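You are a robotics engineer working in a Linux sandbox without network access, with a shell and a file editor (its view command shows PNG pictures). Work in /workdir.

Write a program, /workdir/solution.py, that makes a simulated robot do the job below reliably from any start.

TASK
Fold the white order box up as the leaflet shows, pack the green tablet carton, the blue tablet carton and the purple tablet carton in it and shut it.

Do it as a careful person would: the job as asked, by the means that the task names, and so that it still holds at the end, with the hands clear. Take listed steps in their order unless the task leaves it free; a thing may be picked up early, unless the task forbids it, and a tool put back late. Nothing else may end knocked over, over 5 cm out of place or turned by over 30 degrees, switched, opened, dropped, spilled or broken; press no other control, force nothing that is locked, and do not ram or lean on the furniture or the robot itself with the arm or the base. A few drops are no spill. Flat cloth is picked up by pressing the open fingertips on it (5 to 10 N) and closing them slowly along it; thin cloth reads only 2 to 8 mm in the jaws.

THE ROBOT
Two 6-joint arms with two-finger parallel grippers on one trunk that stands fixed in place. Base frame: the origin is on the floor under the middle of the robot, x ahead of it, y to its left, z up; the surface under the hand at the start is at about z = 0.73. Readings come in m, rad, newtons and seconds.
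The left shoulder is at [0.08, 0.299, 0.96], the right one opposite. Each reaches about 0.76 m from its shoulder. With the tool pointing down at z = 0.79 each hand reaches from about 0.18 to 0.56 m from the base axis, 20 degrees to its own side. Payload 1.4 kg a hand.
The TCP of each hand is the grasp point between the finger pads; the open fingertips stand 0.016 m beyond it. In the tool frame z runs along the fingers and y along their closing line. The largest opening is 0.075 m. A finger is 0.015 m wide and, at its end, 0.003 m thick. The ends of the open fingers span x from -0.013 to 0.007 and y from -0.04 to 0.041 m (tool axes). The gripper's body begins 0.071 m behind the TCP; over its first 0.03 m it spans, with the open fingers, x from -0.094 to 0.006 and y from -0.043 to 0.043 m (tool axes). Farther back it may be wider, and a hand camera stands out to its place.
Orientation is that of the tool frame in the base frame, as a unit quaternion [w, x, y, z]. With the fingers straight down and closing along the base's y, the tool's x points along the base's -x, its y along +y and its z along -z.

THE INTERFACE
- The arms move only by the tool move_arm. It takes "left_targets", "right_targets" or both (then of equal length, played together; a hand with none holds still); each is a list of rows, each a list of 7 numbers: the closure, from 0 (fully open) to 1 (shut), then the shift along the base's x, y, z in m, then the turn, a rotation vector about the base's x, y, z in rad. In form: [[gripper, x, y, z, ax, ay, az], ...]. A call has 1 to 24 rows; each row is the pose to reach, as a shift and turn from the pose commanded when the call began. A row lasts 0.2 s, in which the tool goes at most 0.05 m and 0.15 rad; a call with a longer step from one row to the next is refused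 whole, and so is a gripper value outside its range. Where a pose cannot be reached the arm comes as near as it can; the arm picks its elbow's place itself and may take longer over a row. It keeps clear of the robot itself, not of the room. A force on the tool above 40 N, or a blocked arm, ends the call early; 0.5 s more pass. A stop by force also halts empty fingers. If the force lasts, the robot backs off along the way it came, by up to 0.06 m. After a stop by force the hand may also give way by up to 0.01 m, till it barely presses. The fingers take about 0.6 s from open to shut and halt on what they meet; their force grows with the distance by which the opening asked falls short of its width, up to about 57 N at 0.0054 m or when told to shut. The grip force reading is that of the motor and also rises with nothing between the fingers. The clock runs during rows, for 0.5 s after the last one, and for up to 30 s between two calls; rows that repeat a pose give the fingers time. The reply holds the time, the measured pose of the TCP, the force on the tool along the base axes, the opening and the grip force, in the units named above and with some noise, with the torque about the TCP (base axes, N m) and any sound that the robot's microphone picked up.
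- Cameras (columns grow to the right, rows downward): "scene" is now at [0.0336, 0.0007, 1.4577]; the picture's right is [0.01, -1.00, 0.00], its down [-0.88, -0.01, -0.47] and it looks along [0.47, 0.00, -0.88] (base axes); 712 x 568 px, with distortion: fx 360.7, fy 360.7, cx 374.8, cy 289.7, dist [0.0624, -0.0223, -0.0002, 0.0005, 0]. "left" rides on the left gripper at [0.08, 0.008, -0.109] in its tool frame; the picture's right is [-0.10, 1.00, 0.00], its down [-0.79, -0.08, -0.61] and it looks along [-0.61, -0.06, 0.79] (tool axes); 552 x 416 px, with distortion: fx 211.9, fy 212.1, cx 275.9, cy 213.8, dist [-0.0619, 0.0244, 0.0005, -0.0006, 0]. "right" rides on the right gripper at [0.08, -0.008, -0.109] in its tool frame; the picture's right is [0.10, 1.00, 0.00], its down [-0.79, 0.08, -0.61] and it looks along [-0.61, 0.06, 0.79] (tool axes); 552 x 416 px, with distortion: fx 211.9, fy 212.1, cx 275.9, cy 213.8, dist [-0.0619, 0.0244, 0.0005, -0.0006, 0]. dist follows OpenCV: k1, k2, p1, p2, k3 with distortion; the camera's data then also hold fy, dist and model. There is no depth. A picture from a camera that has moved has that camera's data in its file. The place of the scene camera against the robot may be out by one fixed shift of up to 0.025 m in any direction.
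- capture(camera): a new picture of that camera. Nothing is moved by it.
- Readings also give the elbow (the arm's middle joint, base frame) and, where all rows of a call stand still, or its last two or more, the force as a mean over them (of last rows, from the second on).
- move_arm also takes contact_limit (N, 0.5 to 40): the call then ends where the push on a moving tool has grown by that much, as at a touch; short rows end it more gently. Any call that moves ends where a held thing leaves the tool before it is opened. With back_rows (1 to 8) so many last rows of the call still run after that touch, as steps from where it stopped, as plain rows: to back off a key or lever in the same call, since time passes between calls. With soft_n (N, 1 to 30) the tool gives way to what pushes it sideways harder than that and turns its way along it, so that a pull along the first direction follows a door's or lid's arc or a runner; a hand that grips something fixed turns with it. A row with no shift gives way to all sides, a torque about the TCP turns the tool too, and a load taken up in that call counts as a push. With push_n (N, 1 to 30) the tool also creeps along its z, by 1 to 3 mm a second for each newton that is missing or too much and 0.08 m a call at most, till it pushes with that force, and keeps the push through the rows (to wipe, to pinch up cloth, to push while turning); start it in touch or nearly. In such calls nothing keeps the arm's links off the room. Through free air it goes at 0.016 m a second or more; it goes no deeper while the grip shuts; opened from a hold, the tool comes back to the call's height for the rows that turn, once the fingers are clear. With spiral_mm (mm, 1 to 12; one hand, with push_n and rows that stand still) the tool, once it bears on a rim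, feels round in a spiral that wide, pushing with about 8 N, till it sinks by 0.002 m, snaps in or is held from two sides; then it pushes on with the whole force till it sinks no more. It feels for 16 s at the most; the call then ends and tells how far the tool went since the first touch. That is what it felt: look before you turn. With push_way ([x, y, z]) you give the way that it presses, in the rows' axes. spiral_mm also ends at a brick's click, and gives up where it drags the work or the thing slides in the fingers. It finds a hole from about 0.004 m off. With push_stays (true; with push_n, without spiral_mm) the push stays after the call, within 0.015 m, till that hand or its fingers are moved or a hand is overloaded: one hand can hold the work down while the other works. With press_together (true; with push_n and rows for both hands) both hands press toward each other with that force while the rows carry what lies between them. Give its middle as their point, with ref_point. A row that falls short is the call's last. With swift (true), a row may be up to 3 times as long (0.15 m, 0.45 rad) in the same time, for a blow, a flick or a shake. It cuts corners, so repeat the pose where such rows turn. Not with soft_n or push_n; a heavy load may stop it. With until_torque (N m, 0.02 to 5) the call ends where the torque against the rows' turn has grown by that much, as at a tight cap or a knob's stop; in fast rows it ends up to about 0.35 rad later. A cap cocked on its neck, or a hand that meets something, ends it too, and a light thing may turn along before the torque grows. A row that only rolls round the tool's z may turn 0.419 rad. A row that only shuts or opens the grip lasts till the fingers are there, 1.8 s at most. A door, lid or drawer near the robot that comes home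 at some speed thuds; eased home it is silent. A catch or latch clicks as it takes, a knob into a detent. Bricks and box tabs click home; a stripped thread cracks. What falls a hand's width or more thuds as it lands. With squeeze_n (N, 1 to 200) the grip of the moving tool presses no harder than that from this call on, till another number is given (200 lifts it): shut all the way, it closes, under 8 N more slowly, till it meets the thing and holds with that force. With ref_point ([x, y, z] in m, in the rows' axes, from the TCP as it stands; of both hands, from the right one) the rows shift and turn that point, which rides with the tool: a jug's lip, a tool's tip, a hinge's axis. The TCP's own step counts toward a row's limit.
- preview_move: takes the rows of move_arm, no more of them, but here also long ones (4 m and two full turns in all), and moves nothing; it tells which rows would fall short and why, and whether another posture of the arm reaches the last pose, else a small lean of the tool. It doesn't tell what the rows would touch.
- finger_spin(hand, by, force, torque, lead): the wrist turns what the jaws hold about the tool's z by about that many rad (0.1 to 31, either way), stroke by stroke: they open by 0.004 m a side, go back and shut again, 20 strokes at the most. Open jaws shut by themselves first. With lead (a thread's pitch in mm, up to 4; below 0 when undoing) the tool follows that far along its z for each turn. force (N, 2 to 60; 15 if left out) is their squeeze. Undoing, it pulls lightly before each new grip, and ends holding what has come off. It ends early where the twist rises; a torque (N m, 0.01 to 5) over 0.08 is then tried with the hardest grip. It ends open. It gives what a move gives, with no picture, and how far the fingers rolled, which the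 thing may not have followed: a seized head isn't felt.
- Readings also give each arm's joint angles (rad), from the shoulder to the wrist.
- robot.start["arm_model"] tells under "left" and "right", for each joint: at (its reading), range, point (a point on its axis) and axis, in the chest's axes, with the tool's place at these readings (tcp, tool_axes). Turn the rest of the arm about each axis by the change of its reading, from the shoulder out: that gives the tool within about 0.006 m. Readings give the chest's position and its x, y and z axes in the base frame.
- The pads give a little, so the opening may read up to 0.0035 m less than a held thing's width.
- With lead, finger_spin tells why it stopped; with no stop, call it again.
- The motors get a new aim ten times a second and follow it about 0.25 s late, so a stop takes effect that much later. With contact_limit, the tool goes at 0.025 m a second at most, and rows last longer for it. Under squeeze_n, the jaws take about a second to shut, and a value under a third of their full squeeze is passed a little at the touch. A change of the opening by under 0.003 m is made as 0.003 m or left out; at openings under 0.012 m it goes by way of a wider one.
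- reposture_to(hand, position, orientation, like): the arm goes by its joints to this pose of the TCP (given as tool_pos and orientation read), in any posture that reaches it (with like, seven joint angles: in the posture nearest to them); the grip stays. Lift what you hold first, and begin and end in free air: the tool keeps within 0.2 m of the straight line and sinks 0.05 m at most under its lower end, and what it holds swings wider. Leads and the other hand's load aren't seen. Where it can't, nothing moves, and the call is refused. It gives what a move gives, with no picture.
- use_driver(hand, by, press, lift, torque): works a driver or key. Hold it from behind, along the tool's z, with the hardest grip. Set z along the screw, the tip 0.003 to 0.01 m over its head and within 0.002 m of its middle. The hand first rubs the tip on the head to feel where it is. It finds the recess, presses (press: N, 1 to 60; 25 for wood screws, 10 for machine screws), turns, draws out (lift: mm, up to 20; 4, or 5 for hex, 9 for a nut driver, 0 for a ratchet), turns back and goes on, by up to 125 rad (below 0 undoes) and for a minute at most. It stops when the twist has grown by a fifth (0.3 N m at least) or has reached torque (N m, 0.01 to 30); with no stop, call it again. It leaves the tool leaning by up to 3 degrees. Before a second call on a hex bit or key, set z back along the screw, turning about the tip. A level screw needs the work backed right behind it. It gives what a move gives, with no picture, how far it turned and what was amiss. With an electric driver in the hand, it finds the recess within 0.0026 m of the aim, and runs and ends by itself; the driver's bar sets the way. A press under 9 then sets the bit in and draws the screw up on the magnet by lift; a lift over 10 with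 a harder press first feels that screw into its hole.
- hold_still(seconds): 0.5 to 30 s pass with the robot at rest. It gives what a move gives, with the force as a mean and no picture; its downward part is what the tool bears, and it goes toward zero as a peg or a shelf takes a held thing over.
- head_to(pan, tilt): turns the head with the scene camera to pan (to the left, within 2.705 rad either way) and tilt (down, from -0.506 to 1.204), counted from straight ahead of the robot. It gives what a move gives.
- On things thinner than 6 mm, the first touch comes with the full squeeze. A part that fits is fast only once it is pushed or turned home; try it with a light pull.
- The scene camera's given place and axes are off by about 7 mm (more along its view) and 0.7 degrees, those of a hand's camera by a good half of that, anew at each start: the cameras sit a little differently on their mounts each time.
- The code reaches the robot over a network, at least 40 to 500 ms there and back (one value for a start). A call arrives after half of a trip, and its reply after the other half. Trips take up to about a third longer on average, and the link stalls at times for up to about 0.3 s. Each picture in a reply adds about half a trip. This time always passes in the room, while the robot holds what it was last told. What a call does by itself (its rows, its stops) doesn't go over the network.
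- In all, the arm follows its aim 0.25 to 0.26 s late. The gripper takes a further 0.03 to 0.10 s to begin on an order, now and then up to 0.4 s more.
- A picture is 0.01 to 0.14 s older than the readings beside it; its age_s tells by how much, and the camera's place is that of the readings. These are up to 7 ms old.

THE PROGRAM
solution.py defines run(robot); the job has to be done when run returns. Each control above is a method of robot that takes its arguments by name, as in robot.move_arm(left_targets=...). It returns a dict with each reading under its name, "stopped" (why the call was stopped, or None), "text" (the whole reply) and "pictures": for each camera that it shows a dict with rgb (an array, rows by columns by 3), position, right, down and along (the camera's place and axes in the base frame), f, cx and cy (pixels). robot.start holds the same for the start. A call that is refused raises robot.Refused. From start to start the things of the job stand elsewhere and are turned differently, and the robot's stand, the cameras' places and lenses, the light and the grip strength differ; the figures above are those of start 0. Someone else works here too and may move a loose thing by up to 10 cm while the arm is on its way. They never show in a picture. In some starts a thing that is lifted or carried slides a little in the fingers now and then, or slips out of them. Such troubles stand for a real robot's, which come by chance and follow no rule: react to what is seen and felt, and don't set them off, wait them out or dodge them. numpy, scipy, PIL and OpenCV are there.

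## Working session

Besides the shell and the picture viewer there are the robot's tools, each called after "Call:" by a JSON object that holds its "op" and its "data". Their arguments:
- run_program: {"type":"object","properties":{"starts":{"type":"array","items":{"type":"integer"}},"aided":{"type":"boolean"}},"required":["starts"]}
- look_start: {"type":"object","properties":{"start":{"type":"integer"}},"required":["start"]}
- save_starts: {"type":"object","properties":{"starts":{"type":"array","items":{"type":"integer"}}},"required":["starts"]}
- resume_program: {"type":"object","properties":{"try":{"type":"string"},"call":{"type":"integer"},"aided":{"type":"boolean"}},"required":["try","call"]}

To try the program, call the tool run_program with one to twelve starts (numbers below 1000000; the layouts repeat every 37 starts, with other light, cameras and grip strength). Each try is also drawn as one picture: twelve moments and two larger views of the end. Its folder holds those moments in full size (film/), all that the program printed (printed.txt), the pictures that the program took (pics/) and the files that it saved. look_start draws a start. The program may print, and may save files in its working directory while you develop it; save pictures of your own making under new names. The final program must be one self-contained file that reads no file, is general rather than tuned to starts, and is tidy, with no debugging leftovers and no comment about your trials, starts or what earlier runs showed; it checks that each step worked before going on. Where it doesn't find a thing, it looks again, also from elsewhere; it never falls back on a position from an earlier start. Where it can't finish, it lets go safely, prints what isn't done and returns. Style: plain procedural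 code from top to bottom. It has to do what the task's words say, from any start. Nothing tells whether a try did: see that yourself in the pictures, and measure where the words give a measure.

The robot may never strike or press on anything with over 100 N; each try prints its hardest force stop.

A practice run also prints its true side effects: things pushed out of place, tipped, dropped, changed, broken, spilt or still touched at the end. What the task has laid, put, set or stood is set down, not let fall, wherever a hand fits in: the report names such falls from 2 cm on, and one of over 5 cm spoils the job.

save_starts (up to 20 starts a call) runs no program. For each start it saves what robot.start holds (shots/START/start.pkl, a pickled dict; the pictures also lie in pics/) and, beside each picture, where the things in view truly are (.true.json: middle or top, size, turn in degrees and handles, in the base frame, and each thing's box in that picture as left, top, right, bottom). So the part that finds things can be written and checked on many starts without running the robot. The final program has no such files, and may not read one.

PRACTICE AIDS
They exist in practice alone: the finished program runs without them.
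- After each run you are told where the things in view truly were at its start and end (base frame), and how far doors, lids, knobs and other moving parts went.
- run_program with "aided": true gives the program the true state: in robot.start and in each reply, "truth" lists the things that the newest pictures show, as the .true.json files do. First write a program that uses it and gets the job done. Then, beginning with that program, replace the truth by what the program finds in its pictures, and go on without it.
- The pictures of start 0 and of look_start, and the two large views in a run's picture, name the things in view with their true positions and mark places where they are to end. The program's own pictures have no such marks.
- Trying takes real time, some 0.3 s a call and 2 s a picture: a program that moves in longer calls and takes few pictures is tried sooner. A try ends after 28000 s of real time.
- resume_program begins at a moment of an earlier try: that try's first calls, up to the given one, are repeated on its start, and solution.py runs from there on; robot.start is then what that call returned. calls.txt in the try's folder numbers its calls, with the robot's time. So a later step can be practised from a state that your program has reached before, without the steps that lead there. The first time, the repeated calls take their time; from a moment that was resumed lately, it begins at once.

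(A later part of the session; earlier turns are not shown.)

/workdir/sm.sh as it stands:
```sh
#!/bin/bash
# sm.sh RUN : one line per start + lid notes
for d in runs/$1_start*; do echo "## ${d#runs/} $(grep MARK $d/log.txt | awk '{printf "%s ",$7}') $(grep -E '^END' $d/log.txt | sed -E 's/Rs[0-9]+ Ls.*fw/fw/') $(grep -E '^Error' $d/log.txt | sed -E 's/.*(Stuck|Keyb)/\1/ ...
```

Call:
{"op": "run_program", "data": {"starts": [267,415,341,156,378,230,220,250,5013,179], "aided": true}}

```text
start 267: the program ran to its end; ended at 1213 s after 750 calls; force stops 0; side effects: none; picture: runs/099_start267/film.png
truly, at the start (base frame, m): white order box middle [0.263, -0.102, 0.731], turned -150.0 degrees; green tablet carton middle [0.366, 0.074, 0.738], turned -82.0 degrees; white order box inside top [0.263, -0.103, 0.733], turned -150.0 degrees; blue tablet carton middle [0.518, -0.12, 0.738], turned -55.0 degrees; white order box left front ear middle [0.316, 0.02, 0.731], turned to -0.0 degrees (shut 90.0, open 0.0); white order box front wall middle [0.224, -0.034, 0.731], turned to -0.0 degrees (shut 90.0, open 0.0); white order box right lid wing middle [0.254, -0.281, 0.731], turned to 0.0 degrees (shut 90.0, open 0.0); white order box wall top middle [0.213, -0.014, 0.731], turned to -0.0 degrees (shut 90.0, open 0.0); white order box lid flap middle [0.37, -0.29, 0.731], turned to 0.0 degrees (shut 90.0, open 0.0); white order box inner wall middle [0.201, 0.007, 0.731], turned to -0.0 degrees (shut 90.0, open 0.0); white order box lid middle [0.336, -0.231, 0.731], turned to -0.0 degrees (shut 90.0, open 0.0); white order box left side middle [0.356, -0.049, 0.731], turned to 0.0 degrees (shut 90.0, open 0.0); white order box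 right back ear middle [0.208, -0.221, 0.731], turned to 0.0 degrees (shut 90.0, open 0.0); white order box back wall middle [0.301, -0.169, 0.731], turned to -0.0 degrees (shut 90.0, open 0.0); white order box left back ear middle [0.393, -0.115, 0.731], turned to 0.0 degrees (shut 90.0, open 0.0); white order box left lid wing middle [0.422, -0.185, 0.731], turned to 0.0 degrees (shut 90.0, open 0.0)
truly, at the end (base frame, m): white order box middle [0.389, -0.063, 0.731], turned 164.0 degrees; green tablet carton middle [0.388, -0.067, 0.741], turned -105.0 degrees; white order box inside top [0.388, -0.065, 0.733], turned 164.0 degrees; blue tablet carton middle [0.439, -0.081, 0.741], turned -106.0 degrees; purple tablet carton middle [0.339, -0.058, 0.741], turned 77.0 degrees; grooved post middle [-0.022, -0.507, 0.794], turned -135.0 degrees; grooved post middle [-0.062, -0.547, 0.794], turned -135.0 degrees; battery middle [0.021, -0.619, 0.755], turned -135.0 degrees; lamp bar middle [0.096, -0.648, 0.738], turned -135.0 degrees; grooved post middle [-0.101, -0.586, 0.794], turned -135.0 degrees; battery middle [-0.023, -0.663, 0.755], turned -135.0 degrees; peg board middle [-0.062, -0.547, 0.744], turned -135.0 degrees; black panel middle [-0.051, -0.81, 0.791], turned -135.0 degrees
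truly, parts that move: white order box left front ear turns from 90 (shut) to 0 (open) degrees: -0 at the start, -27.5 to 172 on the way, 89.5 at the end; white order box front wall turns from 90 (shut) to 0 (open) degrees: -0 at the start, -0.3 to 90.3 on the way, 89.4 at the end; white order box right lid wing turns from 90 (shut) to 0 (open) degrees: 0 at the start, 0 to 171.9 on the way, 89.9 at the end; white order box wall top turns from 90 (shut) to 0 (open) degrees: -0 at the start, -0 to 99.5 on the way, 83 at the end; white order box lid flap turns from 90 (shut) to 0 (open) degrees: 0 at the start, 0 to 109.6 on the way, 83.9 at the end; white order box inner wall turns from 90 (shut) to 0 (open) degrees: -0 at the start, -3 to 112.2 on the way, 97.3 at the end; white order box lid turns from 90 (shut) to 0 (open) degrees: -0 at the start, -2.6 to 94.1 on the way, 94.1 at the end; white order box left side turns from 90 (shut) to 0 (open) degrees: 0 at the start, 0 to 145.8 on the way, 89.6 at the end

start 415: the program ran to its end; ended at 1353 s after 763 calls; force stops 0; side effects: none; picture: runs/099_start415/film.png
truly, at the start (base frame, m): white order box middle [0.263, -0.102, 0.731], turned -150.0 degrees; green tablet carton middle [0.366, 0.074, 0.738], turned -82.0 degrees; white order box inside top [0.263, -0.103, 0.733], turned -150.0 degrees; blue tablet carton middle [0.518, -0.12, 0.738], turned -55.0 degrees; white order box lid flap middle [0.37, -0.29, 0.731], turned to 0.0 degrees (shut 90.0, open 0.0); white order box right lid wing middle [0.253, -0.281, 0.731], turned to 0.0 degrees (shut 90.0, open 0.0); white order box left front ear middle [0.316, 0.02, 0.731], turned to -0.0 degrees (shut 90.0, open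 0.0); white order box front wall middle [0.224, -0.034, 0.731], turned to -0.0 degrees (shut 90.0, open 0.0); white order box wall top middle [0.213, -0.014, 0.731], turned to -0.0 degrees (shut 90.0, open 0.0); white order box inner wall middle [0.201, 0.007, 0.731], turned to -0.0 degrees (shut 90.0, open 0.0); white order box lid middle [0.336, -0.231, 0.731], turned to -0.0 degrees (shut 90.0, open 0.0); white order box left side middle [0.356, -0.049, 0.731], turned to 0.0 degrees (shut 90.0, open 0.0); leaflet middle [0.557, -0.411, 0.863], turned -147.0 degrees; white order box right back ear middle [0.208, -0.221, 0.731], turned to 0.0 degrees (shut 90.0, open 0.0); white order box left back ear middle [0.393, -0.115, 0.731], turned to 0.0 degrees (shut 90.0, open 0.0); white order box back wall middle [0.301, -0.169, 0.731], turned to -0.0 degrees (shut 90.0, open 0.0)
truly, at the end (base frame, m): white order box middle [0.381, -0.028, 0.731], turned 168.0 degrees; green tablet carton middle [0.38, -0.037, 0.741], turned -102.0 degrees; white order box inside top [0.381, -0.03, 0.733], turned 168.0 degrees; blue tablet carton middle [0.329, -0.026, 0.741], turned -101.0 degrees; purple tablet carton middle [0.429, -0.05, 0.741], turned 75.0 degrees; grooved post middle [-0.022, -0.507, 0.794], turned -135.0 degrees; grooved post middle [-0.062, -0.547, 0.794], turned -135.0 degrees; battery middle [0.021, -0.619, 0.755], turned -135.0 degrees; lamp bar middle [0.097, -0.648, 0.738], turned -136.0 degrees; grooved post middle [-0.101, -0.586, 0.794], turned -135.0 degrees; battery middle [-0.023, -0.663, 0.755], turned -135.0 degrees; peg board middle [-0.062, -0.547, 0.744], turned -135.0 degrees; black panel middle [-0.052, -0.81, 0.791], turned -135.0 degrees
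truly, parts that move: white order box lid flap turns from 90 (shut) to 0 (open) degrees: 0 at the start, 0 to 109.5 on the way, 84 at the end; white order box right lid wing turns from 90 (shut) to 0 (open) degrees: 0 at the start, 0 to 168.8 on the way, 89.5 at the end; white order box left front ear turns from 90 (shut) to 0 (open) degrees: -0 at the start, -23.7 to 172 on the way, 89.5 at the end; white order box front wall turns from 90 (shut) to 0 (open) degrees: -0 at the start, -0.2 to 90.5 on the way, 89.3 at the end; white order box wall top turns from 90 (shut) to 0 (open) degrees: -0 at the start, -0 to 101.5 on the way, 86.4 at the end; white order box inner wall turns from 90 (shut) to 0 (open) degrees: -0 at the start, -2.4 to 108.9 on the way, 93.7 at the end; white order box lid turns from 90 (shut) to 0 (open) degrees: -0 at the start, -1.3 to 94.2 on the way, 94.2 at the end; white order box left side turns from 90 (shut) to 0 (open) degrees: 0 at the start, 0 to 144.4 on the way, 89.8 at the end

start 341: the program ran to its end; ended at 2400 s after 1394 calls; force stops 1, the hardest at 40 N; side effects: order box lid is still touched; order box roll is still touched; order box flap is still touched; picture: runs/099_start341/film.png
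truly, at the start (base frame, m): white order box middle [0.263, -0.102, 0.731], turned -150.0 degrees; green tablet carton middle [0.366, 0.074, 0.738], turned -82.0 degrees; white order box inside top [0.263, -0.103, 0.733], turned -150.0 degrees; blue tablet carton middle [0.518, -0.12, 0.738], turned -55.0 degrees; white order box front wall middle [0.224, -0.034, 0.731], turned to -0.0 degrees (shut 90.0, open 0.0); white order box wall top middle [0.213, -0.014, 0.731], turned to -0.0 degrees (shut 90.0, open 0.0); white order box left front ear middle [0.316, 0.02, 0.731], turned to -0.0 degrees (shut 90.0, open 0.0); white order box inner wall middle [0.201, 0.007, 0.731], turned to -0.0 degrees (shut 90.0, open 0.0); white order box left side middle [0.356, -0.049, 0.731], turned to 0.0 degrees (shut 90.0, open 0.0); white order box back wall middle [0.301, -0.169, 0.731], turned to -0.0 degrees (shut 90.0, open 0.0); white order box left back ear middle [0.393, -0.115, 0.731], turned to 0.0 degrees (shut 90.0, open 0.0); white order box right side middle [0.169, -0.155, 0.731], turned to 0.0 degrees (shut 90.0, open 0.0); white order box right lid wing middle [0.254, -0.281, 0.731], turned to 0.0 degrees (shut 90.0, open 0.0); white order box right back ear middle [0.208, -0.221, 0.731], turned to 0.0 degrees (shut 90.0, open 0.0); white order box lid middle [0.336, -0.231, 0.731], turned to -0.0 degrees (shut 90.0, open 0.0); white order box lid flap middle [0.37, -0.29, 0.731], turned to 0.0 degrees (shut 90.0, open 0.0)
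truly, at the end (base frame, m): white order box middle [0.367, 0.044, 0.731], turned -172.0 degrees; green tablet carton middle [0.359, 0.052, 0.741], turned -81.0 degrees; white order box inside top [0.367, 0.043, 0.733], turned -172.0 degrees; blue tablet carton middle [0.302, 0.043, 0.741], turned -82.0 degrees; purple tablet carton middle [0.429, 0.065, 0.741], turned 98.0 degrees; white order box inner wall middle [0.36, 0.093, 0.752], turned to 85.1 degrees (shut 90.0, open 0.0); white order box wall top middle [0.36, 0.097, 0.772], turned to 93.9 degrees (shut 90.0, open 0.0); white order box front wall middle [0.359, 0.1, 0.752], turned to 90.6 degrees (shut 90.0, open 0.0); white order box lid middle [0.37, 0.025, 0.809], turned to 43.7 degrees (shut 90.0, open 0.0); white order box right front ear middle [0.299, 0.089, 0.752], turned to 90.0 degrees (shut 90.0, open 0.0); white order box back wall middle [0.375, -0.011, 0.752], turned to 91.2 degrees (shut 90.0, open 0.0); white order box right side middle [0.281, 0.032, 0.752], turned to 89.8 degrees (shut 90.0, open 0.0); white order box right lid wing middle [0.287, 0.026, 0.8], turned to 89.0 degrees (shut 90.0, open 0.0); white order box right back ear middle [0.311, -0.012, 0.752], turned to 102.8 degrees (shut 90.0, open 0.0); white order box lid flap middle [0.363, 0.074, 0.836], turned to 81.5 degrees (shut 90.0, open 0.0); white order box left back ear middle [0.437, 0.006, 0.752], turned to 102.9 degrees (shut 90.0, open 0.0)
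truly, parts that move: white order box front wall turns from 90 (shut) to 0 (open) degrees: -0 at the start, -0.3 to 90.7 on the way, 90.6 at the end; white order box wall top turns from 90 (shut) to 0 (open) degrees: -0 at the start, -0 to 102.5 on the way, 93.9 at the end; white order box left front ear turns from 90 (shut) to 0 (open) degrees: -0 at the start, -23.7 to 172 on the way, 89.5 at the end; white order box inner wall turns from 90 (shut) to 0 (open) degrees: -0 at the start, -3.4 to 111 on the way, 85.1 at the end; white order box left side turns from 90 (shut) to 0 (open) degrees: 0 at the start, 0 to 144.4 on the way, 89.8 at the end; white order box back wall turns from 90 (shut) to 0 (open) degrees: -0 at the start, -0.3 to 91.8 on the way, 91.2 at the end; white order box left back ear turns from 90 (shut) to 0 (open) degrees: 0 at the start, -23.7 to 172 on the way, 102.9 at the end; white order box right side turns from 90 (shut) to 0 (open) degrees: 0 at the start, 0 to 146.6 on the way, 89.8 at the end

start 156: the program ran to its end; ended at 1158 s after 707 calls; force stops 0; side effects: none; picture: runs/099_start156/film.png
truly, at the start (base frame, m): white order box middle [0.263, -0.102, 0.731], turned -150.0 degrees; green tablet carton middle [0.366, 0.074, 0.738], turned -82.0 degrees; white order box inside top [0.263, -0.103, 0.733], turned -150.0 degrees; blue tablet carton middle [0.518, -0.12, 0.738], turned -55.0 degrees; white order box left front ear middle [0.316, 0.02, 0.731], turned to -0.0 degrees (shut 90.0, open 0.0); white order box wall top middle [0.213, -0.014, 0.731], turned to -0.0 degrees (shut 90.0, open 0.0); white order box front wall middle [0.224, -0.034, 0.731], turned to -0.0 degrees (shut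 90.0, open 0.0); white order box inner wall middle [0.201, 0.007, 0.731], turned to -0.0 degrees (shut 90.0, open 0.0); white order box left side middle [0.356, -0.049, 0.731], turned to 0.0 degrees (shut 90.0, open 0.0); white order box left back ear middle [0.393, -0.115, 0.731], turned to 0.0 degrees (shut 90.0, open 0.0); white order box back wall middle [0.301, -0.169, 0.731], turned to -0.0 degrees (shut 90.0, open 0.0); white order box right lid wing middle [0.254, -0.281, 0.731], turned to 0.0 degrees (shut 90.0, open 0.0); white order box right side middle [0.169, -0.155, 0.731], turned to 0.0 degrees (shut 90.0, open 0.0); white order box right back ear middle [0.208, -0.221, 0.731], turned to 0.0 degrees (shut 90.0, open 0.0); white order box lid middle [0.336, -0.231, 0.731], turned to -0.0 degrees (shut 90.0, open 0.0); white order box lid flap middle [0.37, -0.29, 0.731], turned to 0.0 degrees (shut 90.0, open 0.0)
truly, at the end (base frame, m): white order box middle [0.387, -0.033, 0.731], turned 170.0 degrees; green tablet carton middle [0.386, -0.038, 0.741], turned -101.0 degrees; white order box inside top [0.387, -0.035, 0.733], turned 170.0 degrees; blue tablet carton middle [0.335, -0.031, 0.741], turned -100.0 degrees; purple tablet carton middle [0.436, -0.05, 0.741], turned 79.0 degrees; grooved post middle [-0.022, -0.507, 0.794], turned -135.0 degrees; grooved post middle [-0.062, -0.547, 0.794], turned -135.0 degrees; battery middle [0.021, -0.619, 0.755], turned -135.0 degrees; lamp bar middle [0.1, -0.651, 0.738], turned -138.0 degrees; grooved post middle [-0.101, -0.586, 0.794], turned -135.0 degrees; battery middle [-0.023, -0.663, 0.755], turned -135.0 degrees; peg board middle [-0.062, -0.547, 0.744], turned -135.0 degrees; black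 panel middle [-0.051, -0.81, 0.791], turned -135.0 degrees
truly, parts that move: white order box left front ear turns from 90 (shut) to 0 (open) degrees: -0 at the start, -18 to 172 on the way, 89.5 at the end; white order box wall top turns from 90 (shut) to 0 (open) degrees: -0 at the start, -0 to 98 on the way, 82.2 at the end; white order box front wall turns from 90 (shut) to 0 (open) degrees: -0 at the start, -0.2 to 90 on the way, 89.4 at the end; white order box inner wall turns from 90 (shut) to 0 (open) degrees: -0 at the start, -2 to 111.1 on the way, 97.8 at the end; white order box left side turns from 90 (shut) to 0 (open) degrees: 0 at the start, 0 to 141.5 on the way, 89.6 at the end; white order box left back ear turns from 90 (shut) to 0 (open) degrees: 0 at the start, -17.9 to 172 on the way, 94.9 at the end; white order box back wall turns from 90 (shut) to 0 (open) degrees: -0 at the start, -0.5 to 90.8 on the way, 87.1 at the end; white order box right lid wing turns from 90 (shut) to 0 (open) degrees: 0 at the start, 0 to 171.6 on the way, 89.9 at the end

start 378: the program ran to its end; ended at 1312 s after 768 calls; force stops 0; side effects: none; picture: runs/099_start378/film.png
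truly, at the start (base frame, m): white order box middle [0.263, -0.102, 0.731], turned -150.0 degrees; green tablet carton middle [0.366, 0.074, 0.738], turned -82.0 degrees; white order box inside top [0.263, -0.103, 0.733], turned -150.0 degrees; blue tablet carton middle [0.518, -0.12, 0.738], turned -55.0 degrees; white order box left front ear middle [0.316, 0.02, 0.731], turned to -0.0 degrees (shut 90.0, open 0.0); white order box wall top middle [0.213, -0.014, 0.731], turned to -0.0 degrees (shut 90.0, open 0.0); white order box front wall middle [0.224, -0.034, 0.731], turned to -0.0 degrees (shut 90.0, open 0.0); white order box inner wall middle [0.201, 0.007, 0.731], turned to -0.0 degrees (shut 90.0, open 0.0); white order box left side middle [0.356, -0.049, 0.731], turned to 0.0 degrees (shut 90.0, open 0.0); white order box left back ear middle [0.393, -0.115, 0.731], turned to 0.0 degrees (shut 90.0, open 0.0); white order box back wall middle [0.301, -0.169, 0.731], turned to -0.0 degrees (shut 90.0, open 0.0); white order box right side middle [0.169, -0.155, 0.731], turned to 0.0 degrees (shut 90.0, open 0.0); white order box right lid wing middle [0.253, -0.281, 0.731], turned to 0.0 degrees (shut 90.0, open 0.0); white order box lid flap middle [0.37, -0.29, 0.731], turned to 0.0 degrees (shut 90.0, open 0.0); white order box lid middle [0.336, -0.231, 0.731], turned to -0.0 degrees (shut 90.0, open 0.0); white order box right back ear middle [0.208, -0.221, 0.731], turned to 0.0 degrees (shut 90.0, open 0.0)
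truly, at the end (base frame, m): white order box middle [0.36, -0.04, 0.731], turned 169.0 degrees; green tablet carton middle [0.36, -0.041, 0.741], turned 79.0 degrees; white order box inside top [0.36, -0.042, 0.733], turned 169.0 degrees; blue tablet carton middle [0.313, -0.031, 0.741], turned 78.0 degrees; purple tablet carton middle [0.409, -0.049, 0.741], turned -101.0 degrees; grooved post middle [-0.022, -0.507, 0.794], turned -135.0 degrees; grooved post middle [-0.062, -0.547, 0.794], turned -135.0 degrees; battery middle [0.021, -0.619, 0.755], turned -135.0 degrees; lamp bar middle [0.096, -0.648, 0.738], turned -135.0 degrees; grooved post middle [-0.101, -0.586, 0.794], turned -135.0 degrees; battery middle [-0.023, -0.663, 0.755], turned -135.0 degrees; peg board middle [-0.062, -0.547, 0.744], turned -135.0 degrees; black panel middle [-0.052, -0.81, 0.791], turned -135.0 degrees
truly, parts that move: white order box left front ear turns from 90 (shut) to 0 (open) degrees: -0 at the start, -20.7 to 172 on the way, 89.5 at the end; white order box wall top turns from 90 (shut) to 0 (open) degrees: -0 at the start, -0 to 102.6 on the way, 82.8 at the end; white order box front wall turns from 90 (shut) to 0 (open) degrees: -0 at the start, -0.2 to 90.9 on the way, 89.3 at the end; white order box inner wall turns from 90 (shut) to 0 (open) degrees: -0 at the start, -1.4 to 109.9 on the way, 96.3 at the end; white order box left side turns from 90 (shut) to 0 (open) degrees: 0 at the start, 0 to 143.3 on the way, 89.9 at the end; white order box left back ear turns from 90 (shut) to 0 (open) degrees: 0 at the start, -20.7 to 172 on the way, 87.6 at the end; white order box back wall turns from 90 (shut) to 0 (open) degrees: -0 at the start, -0.6 to 90.7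 on the way, 87.2 at the end; white order box right side turns from 90 (shut) to 0 (open) degrees: 0 at the start, 0 to 146.4 on the way, 89.9 at the end

start 230: the program ran to its end; ended at 1334 s after 787 calls; force stops 0; side effects: none; picture: runs/099_start230/film.png
truly, at the start (base frame, m): white order box middle [0.263, -0.102, 0.731], turned -150.0 degrees; green tablet carton middle [0.366, 0.074, 0.738], turned -82.0 degrees; white order box inside top [0.263, -0.103, 0.733], turned -150.0 degrees; blue tablet carton middle [0.518, -0.12, 0.738], turned -55.0 degrees; white order box left front ear middle [0.316, 0.02, 0.731], turned to -0.0 degrees (shut 90.0, open 0.0); white order box front wall middle [0.224, -0.034, 0.731], turned to -0.0 degrees (shut 90.0, open 0.0); white order box wall top middle [0.213, -0.014, 0.731], turned to -0.0 degrees (shut 90.0, open 0.0); white order box inner wall middle [0.201, 0.007, 0.731], turned to -0.0 degrees (shut 90.0, open 0.0); white order box left side middle [0.356, -0.049, 0.731], turned to 0.0 degrees (shut 90.0, open 0.0); white order box left back ear middle [0.393, -0.115, 0.731], turned to 0.0 degrees (shut 90.0, open 0.0); white order box back wall middle [0.301, -0.169, 0.731], turned to -0.0 degrees (shut 90.0, open 0.0); white order box right side middle [0.169, -0.155, 0.731], turned to 0.0 degrees (shut 90.0, open 0.0); white order box right lid wing middle [0.253, -0.281, 0.731], turned to 0.0 degrees (shut 90.0, open 0.0); white order box lid flap middle [0.37, -0.29, 0.731], turned to 0.0 degrees (shut 90.0, open 0.0); white order box right back ear middle [0.208, -0.221, 0.731], turned to 0.0 degrees (shut 90.0, open 0.0); white order box lid middle [0.336, -0.231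, 0.731], turned to -0.0 degrees (shut 90.0, open 0.0)
truly, at the end (base frame, m): white order box middle [0.362, -0.004, 0.731], turned 172.0 degrees; green tablet carton middle [0.363, -0.012, 0.741], turned -100.0 degrees; white order box inside top [0.361, -0.005, 0.733], turned 172.0 degrees; blue tablet carton middle [0.314, -0.01, 0.741], turned -98.0 degrees; purple tablet carton middle [0.41, -0.025, 0.741], turned 79.0 degrees; grooved post middle [-0.022, -0.507, 0.794], turned -135.0 degrees; grooved post middle [-0.062, -0.547, 0.794], turned -135.0 degrees; battery middle [0.021, -0.619, 0.755], turned -135.0 degrees; lamp bar middle [0.101, -0.653, 0.738], turned -140.0 degrees; grooved post middle [-0.101, -0.586, 0.794], turned -135.0 degrees; battery middle [-0.023, -0.663, 0.755], turned -135.0 degrees; peg board middle [-0.062, -0.547, 0.744], turned -135.0 degrees; black panel middle [-0.052, -0.81, 0.791], turned -135.0 degrees
truly, parts that move: white order box left front ear turns from 90 (shut) to 0 (open) degrees: -0 at the start, -15.8 to 172 on the way, 89.5 at the end; white order box front wall turns from 90 (shut) to 0 (open) degrees: -0 at the start, -0.3 to 91 on the way, 89.3 at the end; white order box wall top turns from 90 (shut) to 0 (open) degrees: -0 at the start, -0 to 98.3 on the way, 87.1 at the end; white order box inner wall turns from 90 (shut) to 0 (open) degrees: -0 at the start, -2.2 to 111.7 on the way, 93.1 at the end; white order box left side turns from 90 (shut) to 0 (open) degrees: 0 at the start, 0 to 142 on the way, 89.8 at the end; white order box left back ear turns from 90 (shut) to 0 (open) degrees: 0 at the start, -15.7 to 170.4 on the way, 90.4 at the end; white order box back wall turns from 90 (shut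) to 0 (open) degrees: -0 at the start, -0.6 to 90.7 on the way, 87.1 at the end; white order box right side turns from 90 (shut) to 0 (open) degrees: 0 at the start, 0 to 148 on the way, 90.1 at the end

start 220: the program ran to its end; ended at 1301 s after 741 calls; force stops 0; side effects: none; picture: runs/099_start220/film.png
truly, at the start (base frame, m): white order box middle [0.411, -0.022, 0.731], turned -125.0 degrees; green tablet carton middle [0.511, 0.238, 0.738], turned -92.0 degrees; white order box inside top [0.412, -0.023, 0.733], turned -125.0 degrees; blue tablet carton middle [0.604, 0.255, 0.738], turned 15.0 degrees; purple tablet carton middle [0.362, -0.245, 0.738], turned 145.0 degrees; white order box right side middle [0.35, -0.11, 0.731], turned to 0.0 degrees (shut 90.0, open 0.0); white order box right front ear middle [0.285, -0.065, 0.731], turned to -0.0 degrees (shut 90.0, open 0.0); white order box right back ear middle [0.413, -0.153, 0.731], turned to 0.0 degrees (shut 90.0, open 0.0); white order box front wall middle [0.347, 0.022, 0.731], turned to -0.0 degrees (shut 90.0, open 0.0); white order box wall top middle [0.328, 0.035, 0.731], turned to -0.0 degrees (shut 90.0, open 0.0); white order box inner wall middle [0.308, 0.049, 0.731], turned to 0.0 degrees (shut 90.0, open 0.0); white order box back wall middle [0.475, -0.066, 0.731], turned to -0.0 degrees (shut 90.0, open 0.0); white order box right lid wing middle [0.481, -0.188, 0.731], turned to 0.0 degrees (shut 90.0, open 0.0); grooved post middle [0.443, -0.374, 0.794], turned -90.0 degrees; white order box lid middle [0.534, -0.107, 0.731], turned to -0.0 degrees (shut 90.0, open 0.0); white order box left side middle [0.472, 0.066, 0.731], turned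 to 0.0 degrees (shut 90.0, open 0.0)
truly, at the end (base frame, m): white order box middle [0.394, 0.102, 0.731], turned 14.0 degrees; green tablet carton middle [0.396, 0.109, 0.741], turned 104.0 degrees; white order box inside top [0.394, 0.103, 0.733], turned 14.0 degrees; blue tablet carton middle [0.445, 0.118, 0.741], turned 104.0 degrees; purple tablet carton middle [0.339, 0.096, 0.741], turned -76.0 degrees; grooved post middle [0.443, -0.486, 0.794], turned -90.0 degrees; grooved post middle [0.443, -0.43, 0.794], turned -90.0 degrees; grooved post middle [0.443, -0.374, 0.794], turned -90.0 degrees; peg board middle [0.443, -0.43, 0.744], turned -90.0 degrees
truly, parts that move: white order box right side turns from 90 (shut) to 0 (open) degrees: 0 at the start, 0 to 142.1 on the way, 89.7 at the end; white order box right front ear turns from 90 (shut) to 0 (open) degrees: -0 at the start, -17.4 to 172 on the way, 89.5 at the end; white order box right back ear turns from 90 (shut) to 0 (open) degrees: 0 at the start, -17.4 to 172 on the way, 88.2 at the end; white order box front wall turns from 90 (shut) to 0 (open) degrees: -0 at the start, -0.3 to 90.7 on the way, 89.4 at the end; white order box wall top turns from 90 (shut) to 0 (open) degrees: -0 at the start, -0 to 98.8 on the way, 84.7 at the end; white order box inner wall turns from 90 (shut) to 0 (open) degrees: 0 at the start, -2.5 to 111.6 on the way, 95.5 at the end; white order box back wall turns from 90 (shut) to 0 (open) degrees: -0 at the start, -0.5 to 90.8 on the way, 87.1 at the end; white order box right lid wing turns from 90 (shut) to 0 (open) degrees: 0 at the start, 0 to 170 on the way, 95.4 at the end

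start 250: the program ran to its end; ended at 1287 s after 687 calls; force stops 0; side effects: none; picture: runs/099_start250/film.png
truly, at the start (base frame, m): white order box middle [0.333, 0.003, 0.731], turned -106.0 degrees; green tablet carton middle [0.29, 0.258, 0.738], turned -4.0 degrees; white order box inside top [0.335, 0.003, 0.733], turned -106.0 degrees; blue tablet carton middle [0.597, 0.121, 0.738], turned -67.0 degrees; purple tablet carton middle [0.495, -0.277, 0.738], turned 40.0 degrees; white order box right back ear middle [0.376, -0.121, 0.731], turned to 0.0 degrees (shut 90.0, open 0.0); white order box right side middle [0.303, -0.1, 0.731], turned to 0.0 degrees (shut 90.0, open 0.0); white order box right lid wing middle [0.451, -0.133, 0.731], turned to 0.0 degrees (shut 90.0, open 0.0); white order box back wall middle [0.407, -0.019, 0.731], turned to -0.0 degrees (shut 90.0, open 0.0); white order box left front ear middle [0.288, 0.128, 0.731], turned to -0.0 degrees (shut 90.0, open 0.0); white order box right front ear middle [0.227, -0.077, 0.731], turned to -0.0 degrees (shut 90.0, open 0.0); grooved post middle [0.393, -0.374, 0.794], turned -90.0 degrees; white order box lid middle [0.476, -0.039, 0.731], turned to -0.0 degrees (shut 90.0, open 0.0); white order box left side middle [0.364, 0.106, 0.731], turned to 0.0 degrees (shut 90.0, open 0.0); white order box front wall middle [0.259, 0.025, 0.731], turned to -0.0 degrees (shut 90.0, open 0.0); white order box wall top middle [0.236, 0.032, 0.731], turned to -0.0 degrees (shut 90.0, open 0.0)
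truly, at the end (base frame, m): white order box middle [0.353, 0.052, 0.731], turned 1.0 degrees; green tablet carton middle [0.354, 0.058, 0.741], turned -89.0 degrees; white order box inside top [0.353, 0.054, 0.733], turned 1.0 degrees; blue tablet carton middle [0.407, 0.061, 0.741], turned -90.0 degrees; purple tablet carton middle [0.304, 0.058, 0.741], turned -92.0 degrees; grooved post middle [0.393, -0.486, 0.794], turned -90.0 degrees; grooved post middle [0.393, -0.43, 0.794], turned -90.0 degrees; grooved post middle [0.393, -0.374, 0.794], turned -90.0 degrees; peg board middle [0.393, -0.43, 0.744], turned -90.0 degrees; battery middle [0.503, -0.485, 0.755], turned -90.0 degrees
truly, parts that move: white order box right back ear turns from 90 (shut) to 0 (open) degrees: 0 at the start, -20.6 to 167.5 on the way, 94.4 at the end; white order box right side turns from 90 (shut) to 0 (open) degrees: 0 at the start, 0 to 143.3 on the way, 89.6 at the end; white order box right lid wing turns from 90 (shut) to 0 (open) degrees: 0 at the start, 0 to 170.7 on the way, 96 at the end; white order box back wall turns from 90 (shut) to 0 (open) degrees: -0 at the start, -0.4 to 90.8 on the way, 87.4 at the end; white order box left front ear turns from 90 (shut) to 0 (open) degrees: -0 at the start, -24.9 to 172 on the way, 89.5 at the end; white order box right front ear turns from 90 (shut) to 0 (open) degrees: -0 at the start, -20.6 to 172 on the way, 89.5 at the end; white order box lid turns from 90 (shut) to 0 (open) degrees: -0 at the start, -8.9 to 95.6 on the way, 95.6 at the end; white order box left side turns from 90 (shut) to 0 (open) degrees: 0 at the start, 0 to 144.8 on the way, 89.7 at the end

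start 5013: the program ran to its end; ended at 1194 s after 684 calls; force stops 0; side effects: none; picture: runs/099_start5013/film.png
truly, at the start (base frame, m): white order box middle [0.412, -0.106, 0.731], turned -68.0 degrees; green tablet carton middle [0.33, 0.171, 0.738], turned 90.0 degrees; white order box inside top [0.414, -0.105, 0.733], turned -68.0 degrees; blue tablet carton middle [0.63, 0.114, 0.738], turned 70.0 degrees; purple tablet carton middle [0.575, -0.28, 0.738], turned -159.0 degrees; white order box front wall middle [0.34, -0.135, 0.731], turned to -0.0 degrees (shut 90.0, open 0.0); white order box wall top middle [0.318, -0.144, 0.731], turned to -0.0 degrees (shut 90.0, open 0.0); white order box inner wall middle [0.297, -0.153, 0.731], turned to 0.0 degrees (shut 90.0, open 0.0); white order box right front ear middle [0.379, -0.235, 0.731], turned to -0.0 degrees (shut 90.0, open 0.0); white order box right side middle [0.453, -0.205, 0.731], turned to 0.0 degrees (shut 90.0, open 0.0); white order box left front ear middle [0.298, -0.037, 0.731], turned to -0.0 degrees (shut 90.0, open 0.0); white order box back wall middle [0.483, -0.077, 0.731], turned to -0.0 degrees (shut 90.0, open 0.0); white order box left side middle [0.371, -0.007, 0.731], turned to 0.0 degrees (shut 90.0, open 0.0); white order box right back ear middle [0.523, -0.176, 0.731], turned to 0.0 degrees (shut 90.0, open 0.0); white order box left back ear middle [0.442, 0.022, 0.731], turned to 0.0 degrees (shut 90.0, open 0.0); white order box lid middle [0.55, -0.05, 0.731], turned to -0.0 degrees (shut 90.0, open 0.0)
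truly, at the end (base frame, m): white order box middle [0.361, 0.053, 0.731], turned -4.0 degrees; green tablet carton middle [0.363, 0.057, 0.741], turned 86.0 degrees; white order box inside top [0.361, 0.055, 0.733], turned -4.0 degrees; blue tablet carton middle [0.412, 0.057, 0.741], turned -95.0 degrees; purple tablet carton middle [0.315, 0.057, 0.741], turned -94.0 degrees; grooved post middle [0.443, -0.53, 0.794], turned -90.0 degrees; grooved post middle [0.443, -0.474, 0.794], turned -90.0 degrees; grooved post middle [0.443, -0.586, 0.794], turned -90.0 degrees; peg board middle [0.443, -0.53, 0.744], turned -90.0 degrees
truly, parts that move: white order box front wall turns from 90 (shut) to 0 (open) degrees: -0 at the start, -0.3 to 89.9 on the way, 89.3 at the end; white order box wall top turns from 90 (shut) to 0 (open) degrees: -0 at the start, -0 to 97.8 on the way, 88.7 at the end; white order box inner wall turns from 90 (shut) to 0 (open) degrees: 0 at the start, -2 to 110.1 on the way, 91.7 at the end; white order box right front ear turns from 90 (shut) to 0 (open) degrees: -0 at the start, -22.5 to 168.2 on the way, 89.5 at the end; white order box right side turns from 90 (shut) to 0 (open) degrees: 0 at the start, 0 to 143.9 on the way, 89.7 at the end; white order box left front ear turns from 90 (shut) to 0 (open) degrees: -0 at the start, -29 to 172 on the way, 89.5 at the end; white order box back wall turns from 90 (shut) to 0 (open) degrees: -0 at the start, -0.4 to 90.7 on the way, 87.1 at the end; white order box left side turns from 90 (shut) to 0 (open) degrees: 0 at the start, 0 to 146.7 on the way, 89.7 at the end

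start 179: the program ran to its end; ended at 1295 s after 707 calls; force stops 0; side effects: none; picture: runs/099_start179/film.png
truly, at the start (base frame, m): white order box middle [0.286, -0.076, 0.731], turned -86.0 degrees; green tablet carton middle [0.363, 0.108, 0.738], turned -167.0 degrees; white order box inside top [0.287, -0.076, 0.733], turned -86.0 degrees; blue tablet carton middle [0.498, 0.176, 0.738], turned 75.0 degrees; purple tablet carton middle [0.35, -0.298, 0.738], turned 155.0 degrees; white order box right back ear middle [0.37, -0.177, 0.731], turned to 0.0 degrees (shut 90.0, open 0.0); white order box right side middle [0.294, -0.183, 0.731], turned to 0.0 degrees (shut 90.0, open 0.0); white order box left back ear middle [0.354, 0.036, 0.731], turned to 0.0 degrees (shut 90.0, open 0.0); white order box left side middle [0.278, 0.031, 0.731], turned to 0.0 degrees (shut 90.0, open 0.0); white order box right lid wing middle [0.444, -0.161, 0.731], turned to 0.0 degrees (shut 90.0, open 0.0); white order box back wall middle [0.363, -0.071, 0.731], turned to -0.0 degrees (shut 90.0, open 0.0); white order box left lid wing middle [0.43, 0.032, 0.731], turned to 0.0 degrees (shut 90.0, open 0.0); white order box right front ear middle [0.215, -0.189, 0.731], turned to -0.0 degrees (shut 90.0, open 0.0); white order box left front ear middle [0.199, 0.024, 0.731], turned to -0.0 degrees (shut 90.0, open 0.0); white order box lid middle [0.435, -0.065, 0.731], turned to -0.0 degrees (shut 90.0, open 0.0); white order box front wall middle [0.209, -0.082, 0.731], turned to -0.0 degrees (shut 90.0, open 0.0)
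truly, at the end (base frame, m): white order box middle [0.37, -0.037, 0.731], turned -175.0 degrees; green tablet carton middle [0.372, -0.044, 0.741], turned -86.0 degrees; white order box inside top [0.371, -0.039, 0.733], turned -175.0 degrees; blue tablet carton middle [0.325, -0.046, 0.741], turned -87.0 degrees; purple tablet carton middle [0.422, -0.039, 0.741], turned 94.0 degrees; grooved post middle [0.343, -0.53, 0.794], turned -90.0 degrees; grooved post middle [0.343, -0.474, 0.794], turned -90.0 degrees; grooved post middle [0.343, -0.586, 0.794], turned -90.0 degrees; peg board middle [0.343, -0.53, 0.744], turned -90.0 degrees; battery middle [0.453, -0.523, 0.755], turned -90.0 degrees; battery middle [0.453, -0.585, 0.755], turned -90.0 degrees
truly, parts that move: white order box right back ear turns from 90 (shut) to 0 (open) degrees: 0 at the start, -24.5 to 172 on the way, 89.6 at the end; white order box right side turns from 90 (shut) to 0 (open) degrees: 0 at the start, 0 to 144.7 on the way, 90.1 at the end; white order box left back ear turns from 90 (shut) to 0 (open) degrees: 0 at the start, -15.2 to 172 on the way, 94.6 at the end; white order box left side turns from 90 (shut) to 0 (open) degrees: 0 at the start, 0 to 142.2 on the way, 89.8 at the end; white order box right lid wing turns from 90 (shut) to 0 (open) degrees: 0 at the start, 0 to 166.6 on the way, 89.6 at the end; white order box back wall turns from 90 (shut) to 0 (open) degrees: -0 at the start, -0.3 to 90.7 on the way, 87 at the end; white order box left lid wing turns from 90 (shut) to 0 (open) degrees: 0 at the start, 0 to 170.1 on the way, 95.2 at the end; white order box right front ear turns from 90 (shut) to 0 (open) degrees: -0 at the start, -24.5 to 172 on the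 way, 89.5 at the end
```

```bash
cd /workdir; ./sm.sh 099; grep -h "over it" runs/099_*/log.txt | sed -E 's/ +/ /g; s/over it//; s/\. / /g; s/\.\]/]/' | tr '\n' ';' | cut -c1-1800; echo; grep -h RANGE runs/099_*/log.txt | awk '{print $NF, $(NF-1)}' | sort | uniq -c; awk '/MARK 6/{on=1} on' runs/099_start341/log.txt | sed -E 's/ +/ /g' | cut -c1-130 | head -120
```

```text
## 099_start156 46 164 364 489 600 688 859 1024 1158  END 1157.8 fw89 wt82 iw98 bw87 lid95 Rw90 Lw94 fl83 
## 099_start179 52 267 442 588 683 801 992 1138 1295  END 1294.8 fw89 wt83 iw96 bw87 lid94 Rw90 Lw95 fl85 
## 099_start220 49 126 309 482 556 678 888 1150 1300  END 1300.5 fw89 wt85 iw96 bw87 lid95 Rw95 Lw90 fl83 
## 099_start230 49 174 393 529 650 768 936 1187 1333  END 1333.2 fw89 wt87 iw93 bw87 lid95 Rw90 Lw91 fl83 
## 099_start250 52 52 268 442 560 672 861 1121 1286  END 1286.4 fw89 wt84 iw96 bw87 lid96 Rw96 Lw90 fl82 
## 099_start267 50 170 373 528 623 728 904 1080 1213  END 1213.3 fw89 wt83 iw97 bw87 lid94 Rw90 Lw99 fl84 
## 099_start341 52 190 431 587 724 851 1043 1386  END 2400.2 fw91 wt94 iw85 bw91 lid44 Rw89 Lw79 fl82 KeyboardInterrupt('time')
## 099_start378 47 164 371 533 626 727 898 1140 1312  END 1311.6 fw89 wt83 iw96 bw87 lid96 Rw87 Lw92 fl83 
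## 099_start415 50 176 394 535 665 766 940 1205 1352  END 1352.3 fw89 wt86 iw94 bw87 lid94 Rw90 Lw89 fl84 
## 099_start5013 49 122 268 430 504 614 829 1044 1194  END 1193.7 fw89 wt89 iw92 bw87 lid96 Rw96 Lw87 fl82 
  [-1 3 3] [0.48 1.38];  [-1 -1 3] [0.82 1.25];  [-0 1 1] [2.12 0.65];  [-2 3 -3] [1.48 0.94];  [-1 0 -1] [1.66 0.85];  [2 1 1] [1.74 0.74];  [ 0 -2 -1] [1.53 0.86];  [-1 0 1] [1.3 0.95];  [-2 -3 -3] [1.54 0.86];  [-1 -0 -0] [2.02 0.64];  [-0 5 1] [1.98 0.67];  [ 1 -1 -0] [2.28 0.52];  [-1 0 -1] [2.39 0.49];  [-0 1 1] [1.32 0.94];  [-1 -1 -1] [2.06 0.55];  [-3 2 -2] [1.23 0.99];  [-3 -0 -3] [1.13 1.04];  [-1 0 -1] [1.15 1.03];  [-1 1 -0] [2.47 0.43];  [4 5 6] [0.47 1.38];  [2 2 4] [0.8 1.27];  [-2 3 -1] [2.03 0.69];  [ 1 1 -1] [2.02 0.69];  [ 2 -2 0] [1.65 0.85];  [-1 1 0] [1.84 0.77];  [0 1 0] [2.14 0.53];  [-1 0 -0] [1.27 0.93];  [3 0 0] [1.44 0.85];  [ 0 -6 1] [0.58 1.34];  [-0 -2 1] [0.8 1.27];  [-1 3 0] [2.11 0.66];  [ 1 0 -0] [1.35 0.99];  [-0 1 1] [1.87 0.76];  [4 7 9] [0.42 1.39];  [ 0 1 -2] [0.84 1.23];  [-1 1 -1] [2.12 0.64];  [ 0 0 -0] [2.33 0.56];  [-2 3 -0] [1.86 0.77];  [-1 2 -2] [1.8 0.78];  [3 0 1] [0.48 1.37];  [-0 1 1] [0.83 1.25];  [ 0 1 -1] [2.04 0.67];  [ 1 1 -1] [1.48 0.93];  [ 1 -1 0] [1.91 0.74];  [-2 -2 7] [0.67 1.3 ];  [-0 0 1] [0.85 1.24];  [-1 3 -0] [2.03 0.69];  [1 1 0] [2.03 0.69];  [-1 1 1] [1.32 1.02];  [-0 1 -2] [1.86 0.76];  [ 1 1 -0] [2.15 0.49];  [ 1 -1 -0] [1.63 0.71];  [1 0 0] [2.46 0.37];  [-0 1 1] [1.35 0.85];  [-1 1 -1] [1.39 0.82];

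      1 follow 3
      3 pick_up 3
      2 pick_up 4
      1 slide_box 3
      8 travel 3
      5 travel 4
      1 travel 6
== MARK 6 call 534 t 1043 [ 0.51 -0.18 -268.7 ] Rs89 Ls88 Rfe90 Lfe90 Rbe88 Lbe89 fw89 wt80 iw98 Rw94 Lw99 fl60
 draw green right [ 0.25 -0.48 91. ] 0.13 0.13 [-0.27 0.07 -0.96] [0.01 1. 0.07]
 RANGE 534 right [1.63 1.56 0.14 0.83] lean 3 travel
 carton green q0.80 [-4. -1. 0. 0.]
 press [-6. -6.7]
 carton green q0.75 [-3. 0. -1. 0.]
 plan green carton 34 [ 0.51 -0.18 -268.7 ] legs 0
 way ('right', 0, 1) [0.14]
 carton green q0.82 [-2. -2. 0. 0.]
 over it [-1. 1. -1.] [2.12 0.64]
 grip 38.7
 carry at 86
 look 561 r q0.55 [ 3. 3. -0.] 
 look 566 r q0.67 [18. 5. -0.] 
 carry at 86
 !! 567 carry stopped in row 24 (right hand): the arm was blocked; the commanded pose is now the measure []
 plan green carton 38 [ 0.45 -0.17 -269.2 ] legs 1
 leg right None None [ 0.45 -0.17 -269.2 ]
 look 576 r q0.72 [-5. 5. 1.] Lw97/79
 plan green carton 16 [ 0.44 -0.19 -279.23] legs 1
 leg right right side. 1 [ 0.44 -0.19 -279.23]
 look 579 r q0.70 [-2. 6. 1.] Lw97/79
 grip 2.2
 look 588 r q0.75 [-3. 7. -0.] Lw97/79
 way ('right', 0, 1) [0.29]
 carton green q0.84 [-2. -1. -1. 0.]
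 over it [ 0. 0. -0.] [2.33 0.56]
 grip 38.7
 carry at 66
 look 600 r q0.69 [-3. 6. -0.] Lw97/79
 lowered 2
 look 608 r q0.72 [-3. 5. 0.] Lw97/79
 carton green q0.71 [-1. 2. 0. 3.]
 draw blue right [ 0.27 -0.55 121. ] 0.14 0.15 [ 0.27 0.07 -0.96] [-0.67 -0.7 -0.24]
 carton blue q0.88 [-1. -3. 0. 0.]
 press [-6. -6.3]
 carton blue q0.89 [ 0. -3. 1. 0.]
 draw blue right [ 0.27 -0.52 121. ] 0.12 0.16 [-0. -0.28 -0.96] [-0.26 0.93 -0.27]
 carton blue q0.83 [-2. -4. 0. 0.]
 press [-6.4 -8. ]
 carton blue q0.84 [-1. -4. 0. 0.]
 way ('right', 50, 1) [0.25]
 carton blue q0.84 [-3. -3. -1. 0.]
 over it [-2. 3. -0.] [1.86 0.77]
 grip 38.7
 carry at 125
 look 647 r q0.75 [-3. 5. 0.] Lw97/79
 lowered 3
 look 655 r q0.67 [-3. 2. 0.] Lw97/79
 carton blue q0.70 [ 0. 0. -1. 3.]
 draw purple right [ 0.27 -0.49 -33. ] 0.62 -0.05 [-0.11 0.39 -0.91] [-0.87 -0.48 -0.11]
 carton purple q0.82 [-4. -0. -1. 0.]
 press [-7.9 -6. ]
 carton purple q0.81 [-5. 0. -1. 0.]
 draw purple right [ 0.27 -0.54 -33. ] 0.11 0.15 [-0.13 -0.04 -0.99] [-0.26 0.97 -0. ]
 carton purple q0.85 [-5. -3. 0. 0.]
 press [-8.4 -6.8]
 carton purple q0.84 [-5. -4. -1. 0.]
 plan purple carton 15 [ 0.42 -0.17 -278.95] legs 1
 leg right right side. 1 [ 0.42 -0.17 -278.95]
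 RANGE 682 right [0.62 1.65 0.01 0.57] lean 3 travel
 look 686 r q0.74 [-3. 2. 0.] Lw97/79
 grip 1.9
 look 695 r q0.75 [-3. 6. 0.] Lw97/79
 way ('right', -50, -1) [0.24]
 RANGE 695 right [0.53 1.68 0.01 0.63] lean 4 travel
 carton purple q0.75 [-3. -4. 0. 0.]
 over it [-1. 2. -2.] [1.8 0.78]
 grip 38.7
 carry at 115
 look 711 r q0.67 [-3. 4. 1.] Lw96/79
 lowered 1
 look 719 r q0.72 [-3. 4. 1.] Lw96/79
 carton purple q0.70 [-1. 3. -0. 3.]
== MARK 7 call 722 t 1386 [ 0.43 -0.18 -278.4 ] Rs91 Ls88 Rfe90 Lfe90 Rbe88 Lbe89 fw89 wt80 iw98 Rw94 Lw79 fl60
 plan lid=0 36 [ 0.37 -0.02 -188.4 ] legs 1
 leg right right side. 1 [ 0.37 -0.02 -188.4 ]
 look 725 r q0.75 [-3. 4. 1.] Lw96/79
 grip 1.9
 look 734 r q0.70 [-6. 4. 1.] Lw96/79
 plan lid=0 20 [ 0.37 -0.02 -189.06] legs 0
 way ('left', 1) [0.17]
 look 740 l q0.66 [-4. 3. 1.] Lw95/79
 look 746 r q0.66 [-2. 1. 1.] Lw92/79
 grip 2.6
 look 755 r q0.66 [-3. 1. -0.] bw30/32 Lw91/79
 0 [-2. 4.] bw91 lid16 fl60 [-3. 0. 0.]
 1 [ 1. -1.] 
 2 [ 2. -2.] 
 over bw91 lid28 fl69 [-3. 0. 0.]
 stop 1 41
 0 [ 2. -9.] bw91 lid45 fl66 [-3. 0. 0.]
 1 [-3. -4.] 
 2 [-3. -3.] 
 3 [-5. -2.] 
 4 [-10. -1.] bw91 lid45 fl129 [-3. 0. 0.]
 5 [-10. -5.] 
 6 [-10. -9.] 
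 7 [-14. -10.] 
 steered 17 [-25. 56.] bw91 lid45 fl129 [-3. 0. 0.]
 0 [-30. 7.] bw91 lid22 fl105 [-3. -2. 5.]
 1 [-18. -6.] 
 2 [-13. -4.] 
 RANGE 818 right [0.25 1.71 0.12 0.91] lean 3 follow
 3 [-16. -6.] 
 !! 824 follow ['right hand out of reach, approached as far as the arm can: row 1 (row 1: joint 4 at its end (1 is at the shoulder
 RANGE 828 right [0.81 1.68 0.17 0.88] lean 6 travel
 bands 315
 look 831 s q0.54 [ -3. -25. 1.] bw52/69 lid40/29 Lw91/79 fl56/77
 look 833 s q0.53 [ -9. -27. -5.] bw51/69 lid38/29 Lw91/79 fl55/77
 plan lid=29 16 [ 0.37 -0.02 -194.57] legs 0
 way ('left', 1) [0.18]
 look 837 l q0.66 [ -5. -13. 2.] lid44/24 Lw91/79 fl65/77
 stop 2 39
 hinge bw76 lid24 fl77 [ -3. -14. 0.]
 0 [ 5. -14.] bw91 lid44 fl92 [-17. -24. 27.]
 1 [ 7. -19.] 
 2 [-20. -8.] 
 3 [-17. -14.] 
 4 [-16. -18.] bw92 lid44 fl77 [-17. -31. 0.]
```

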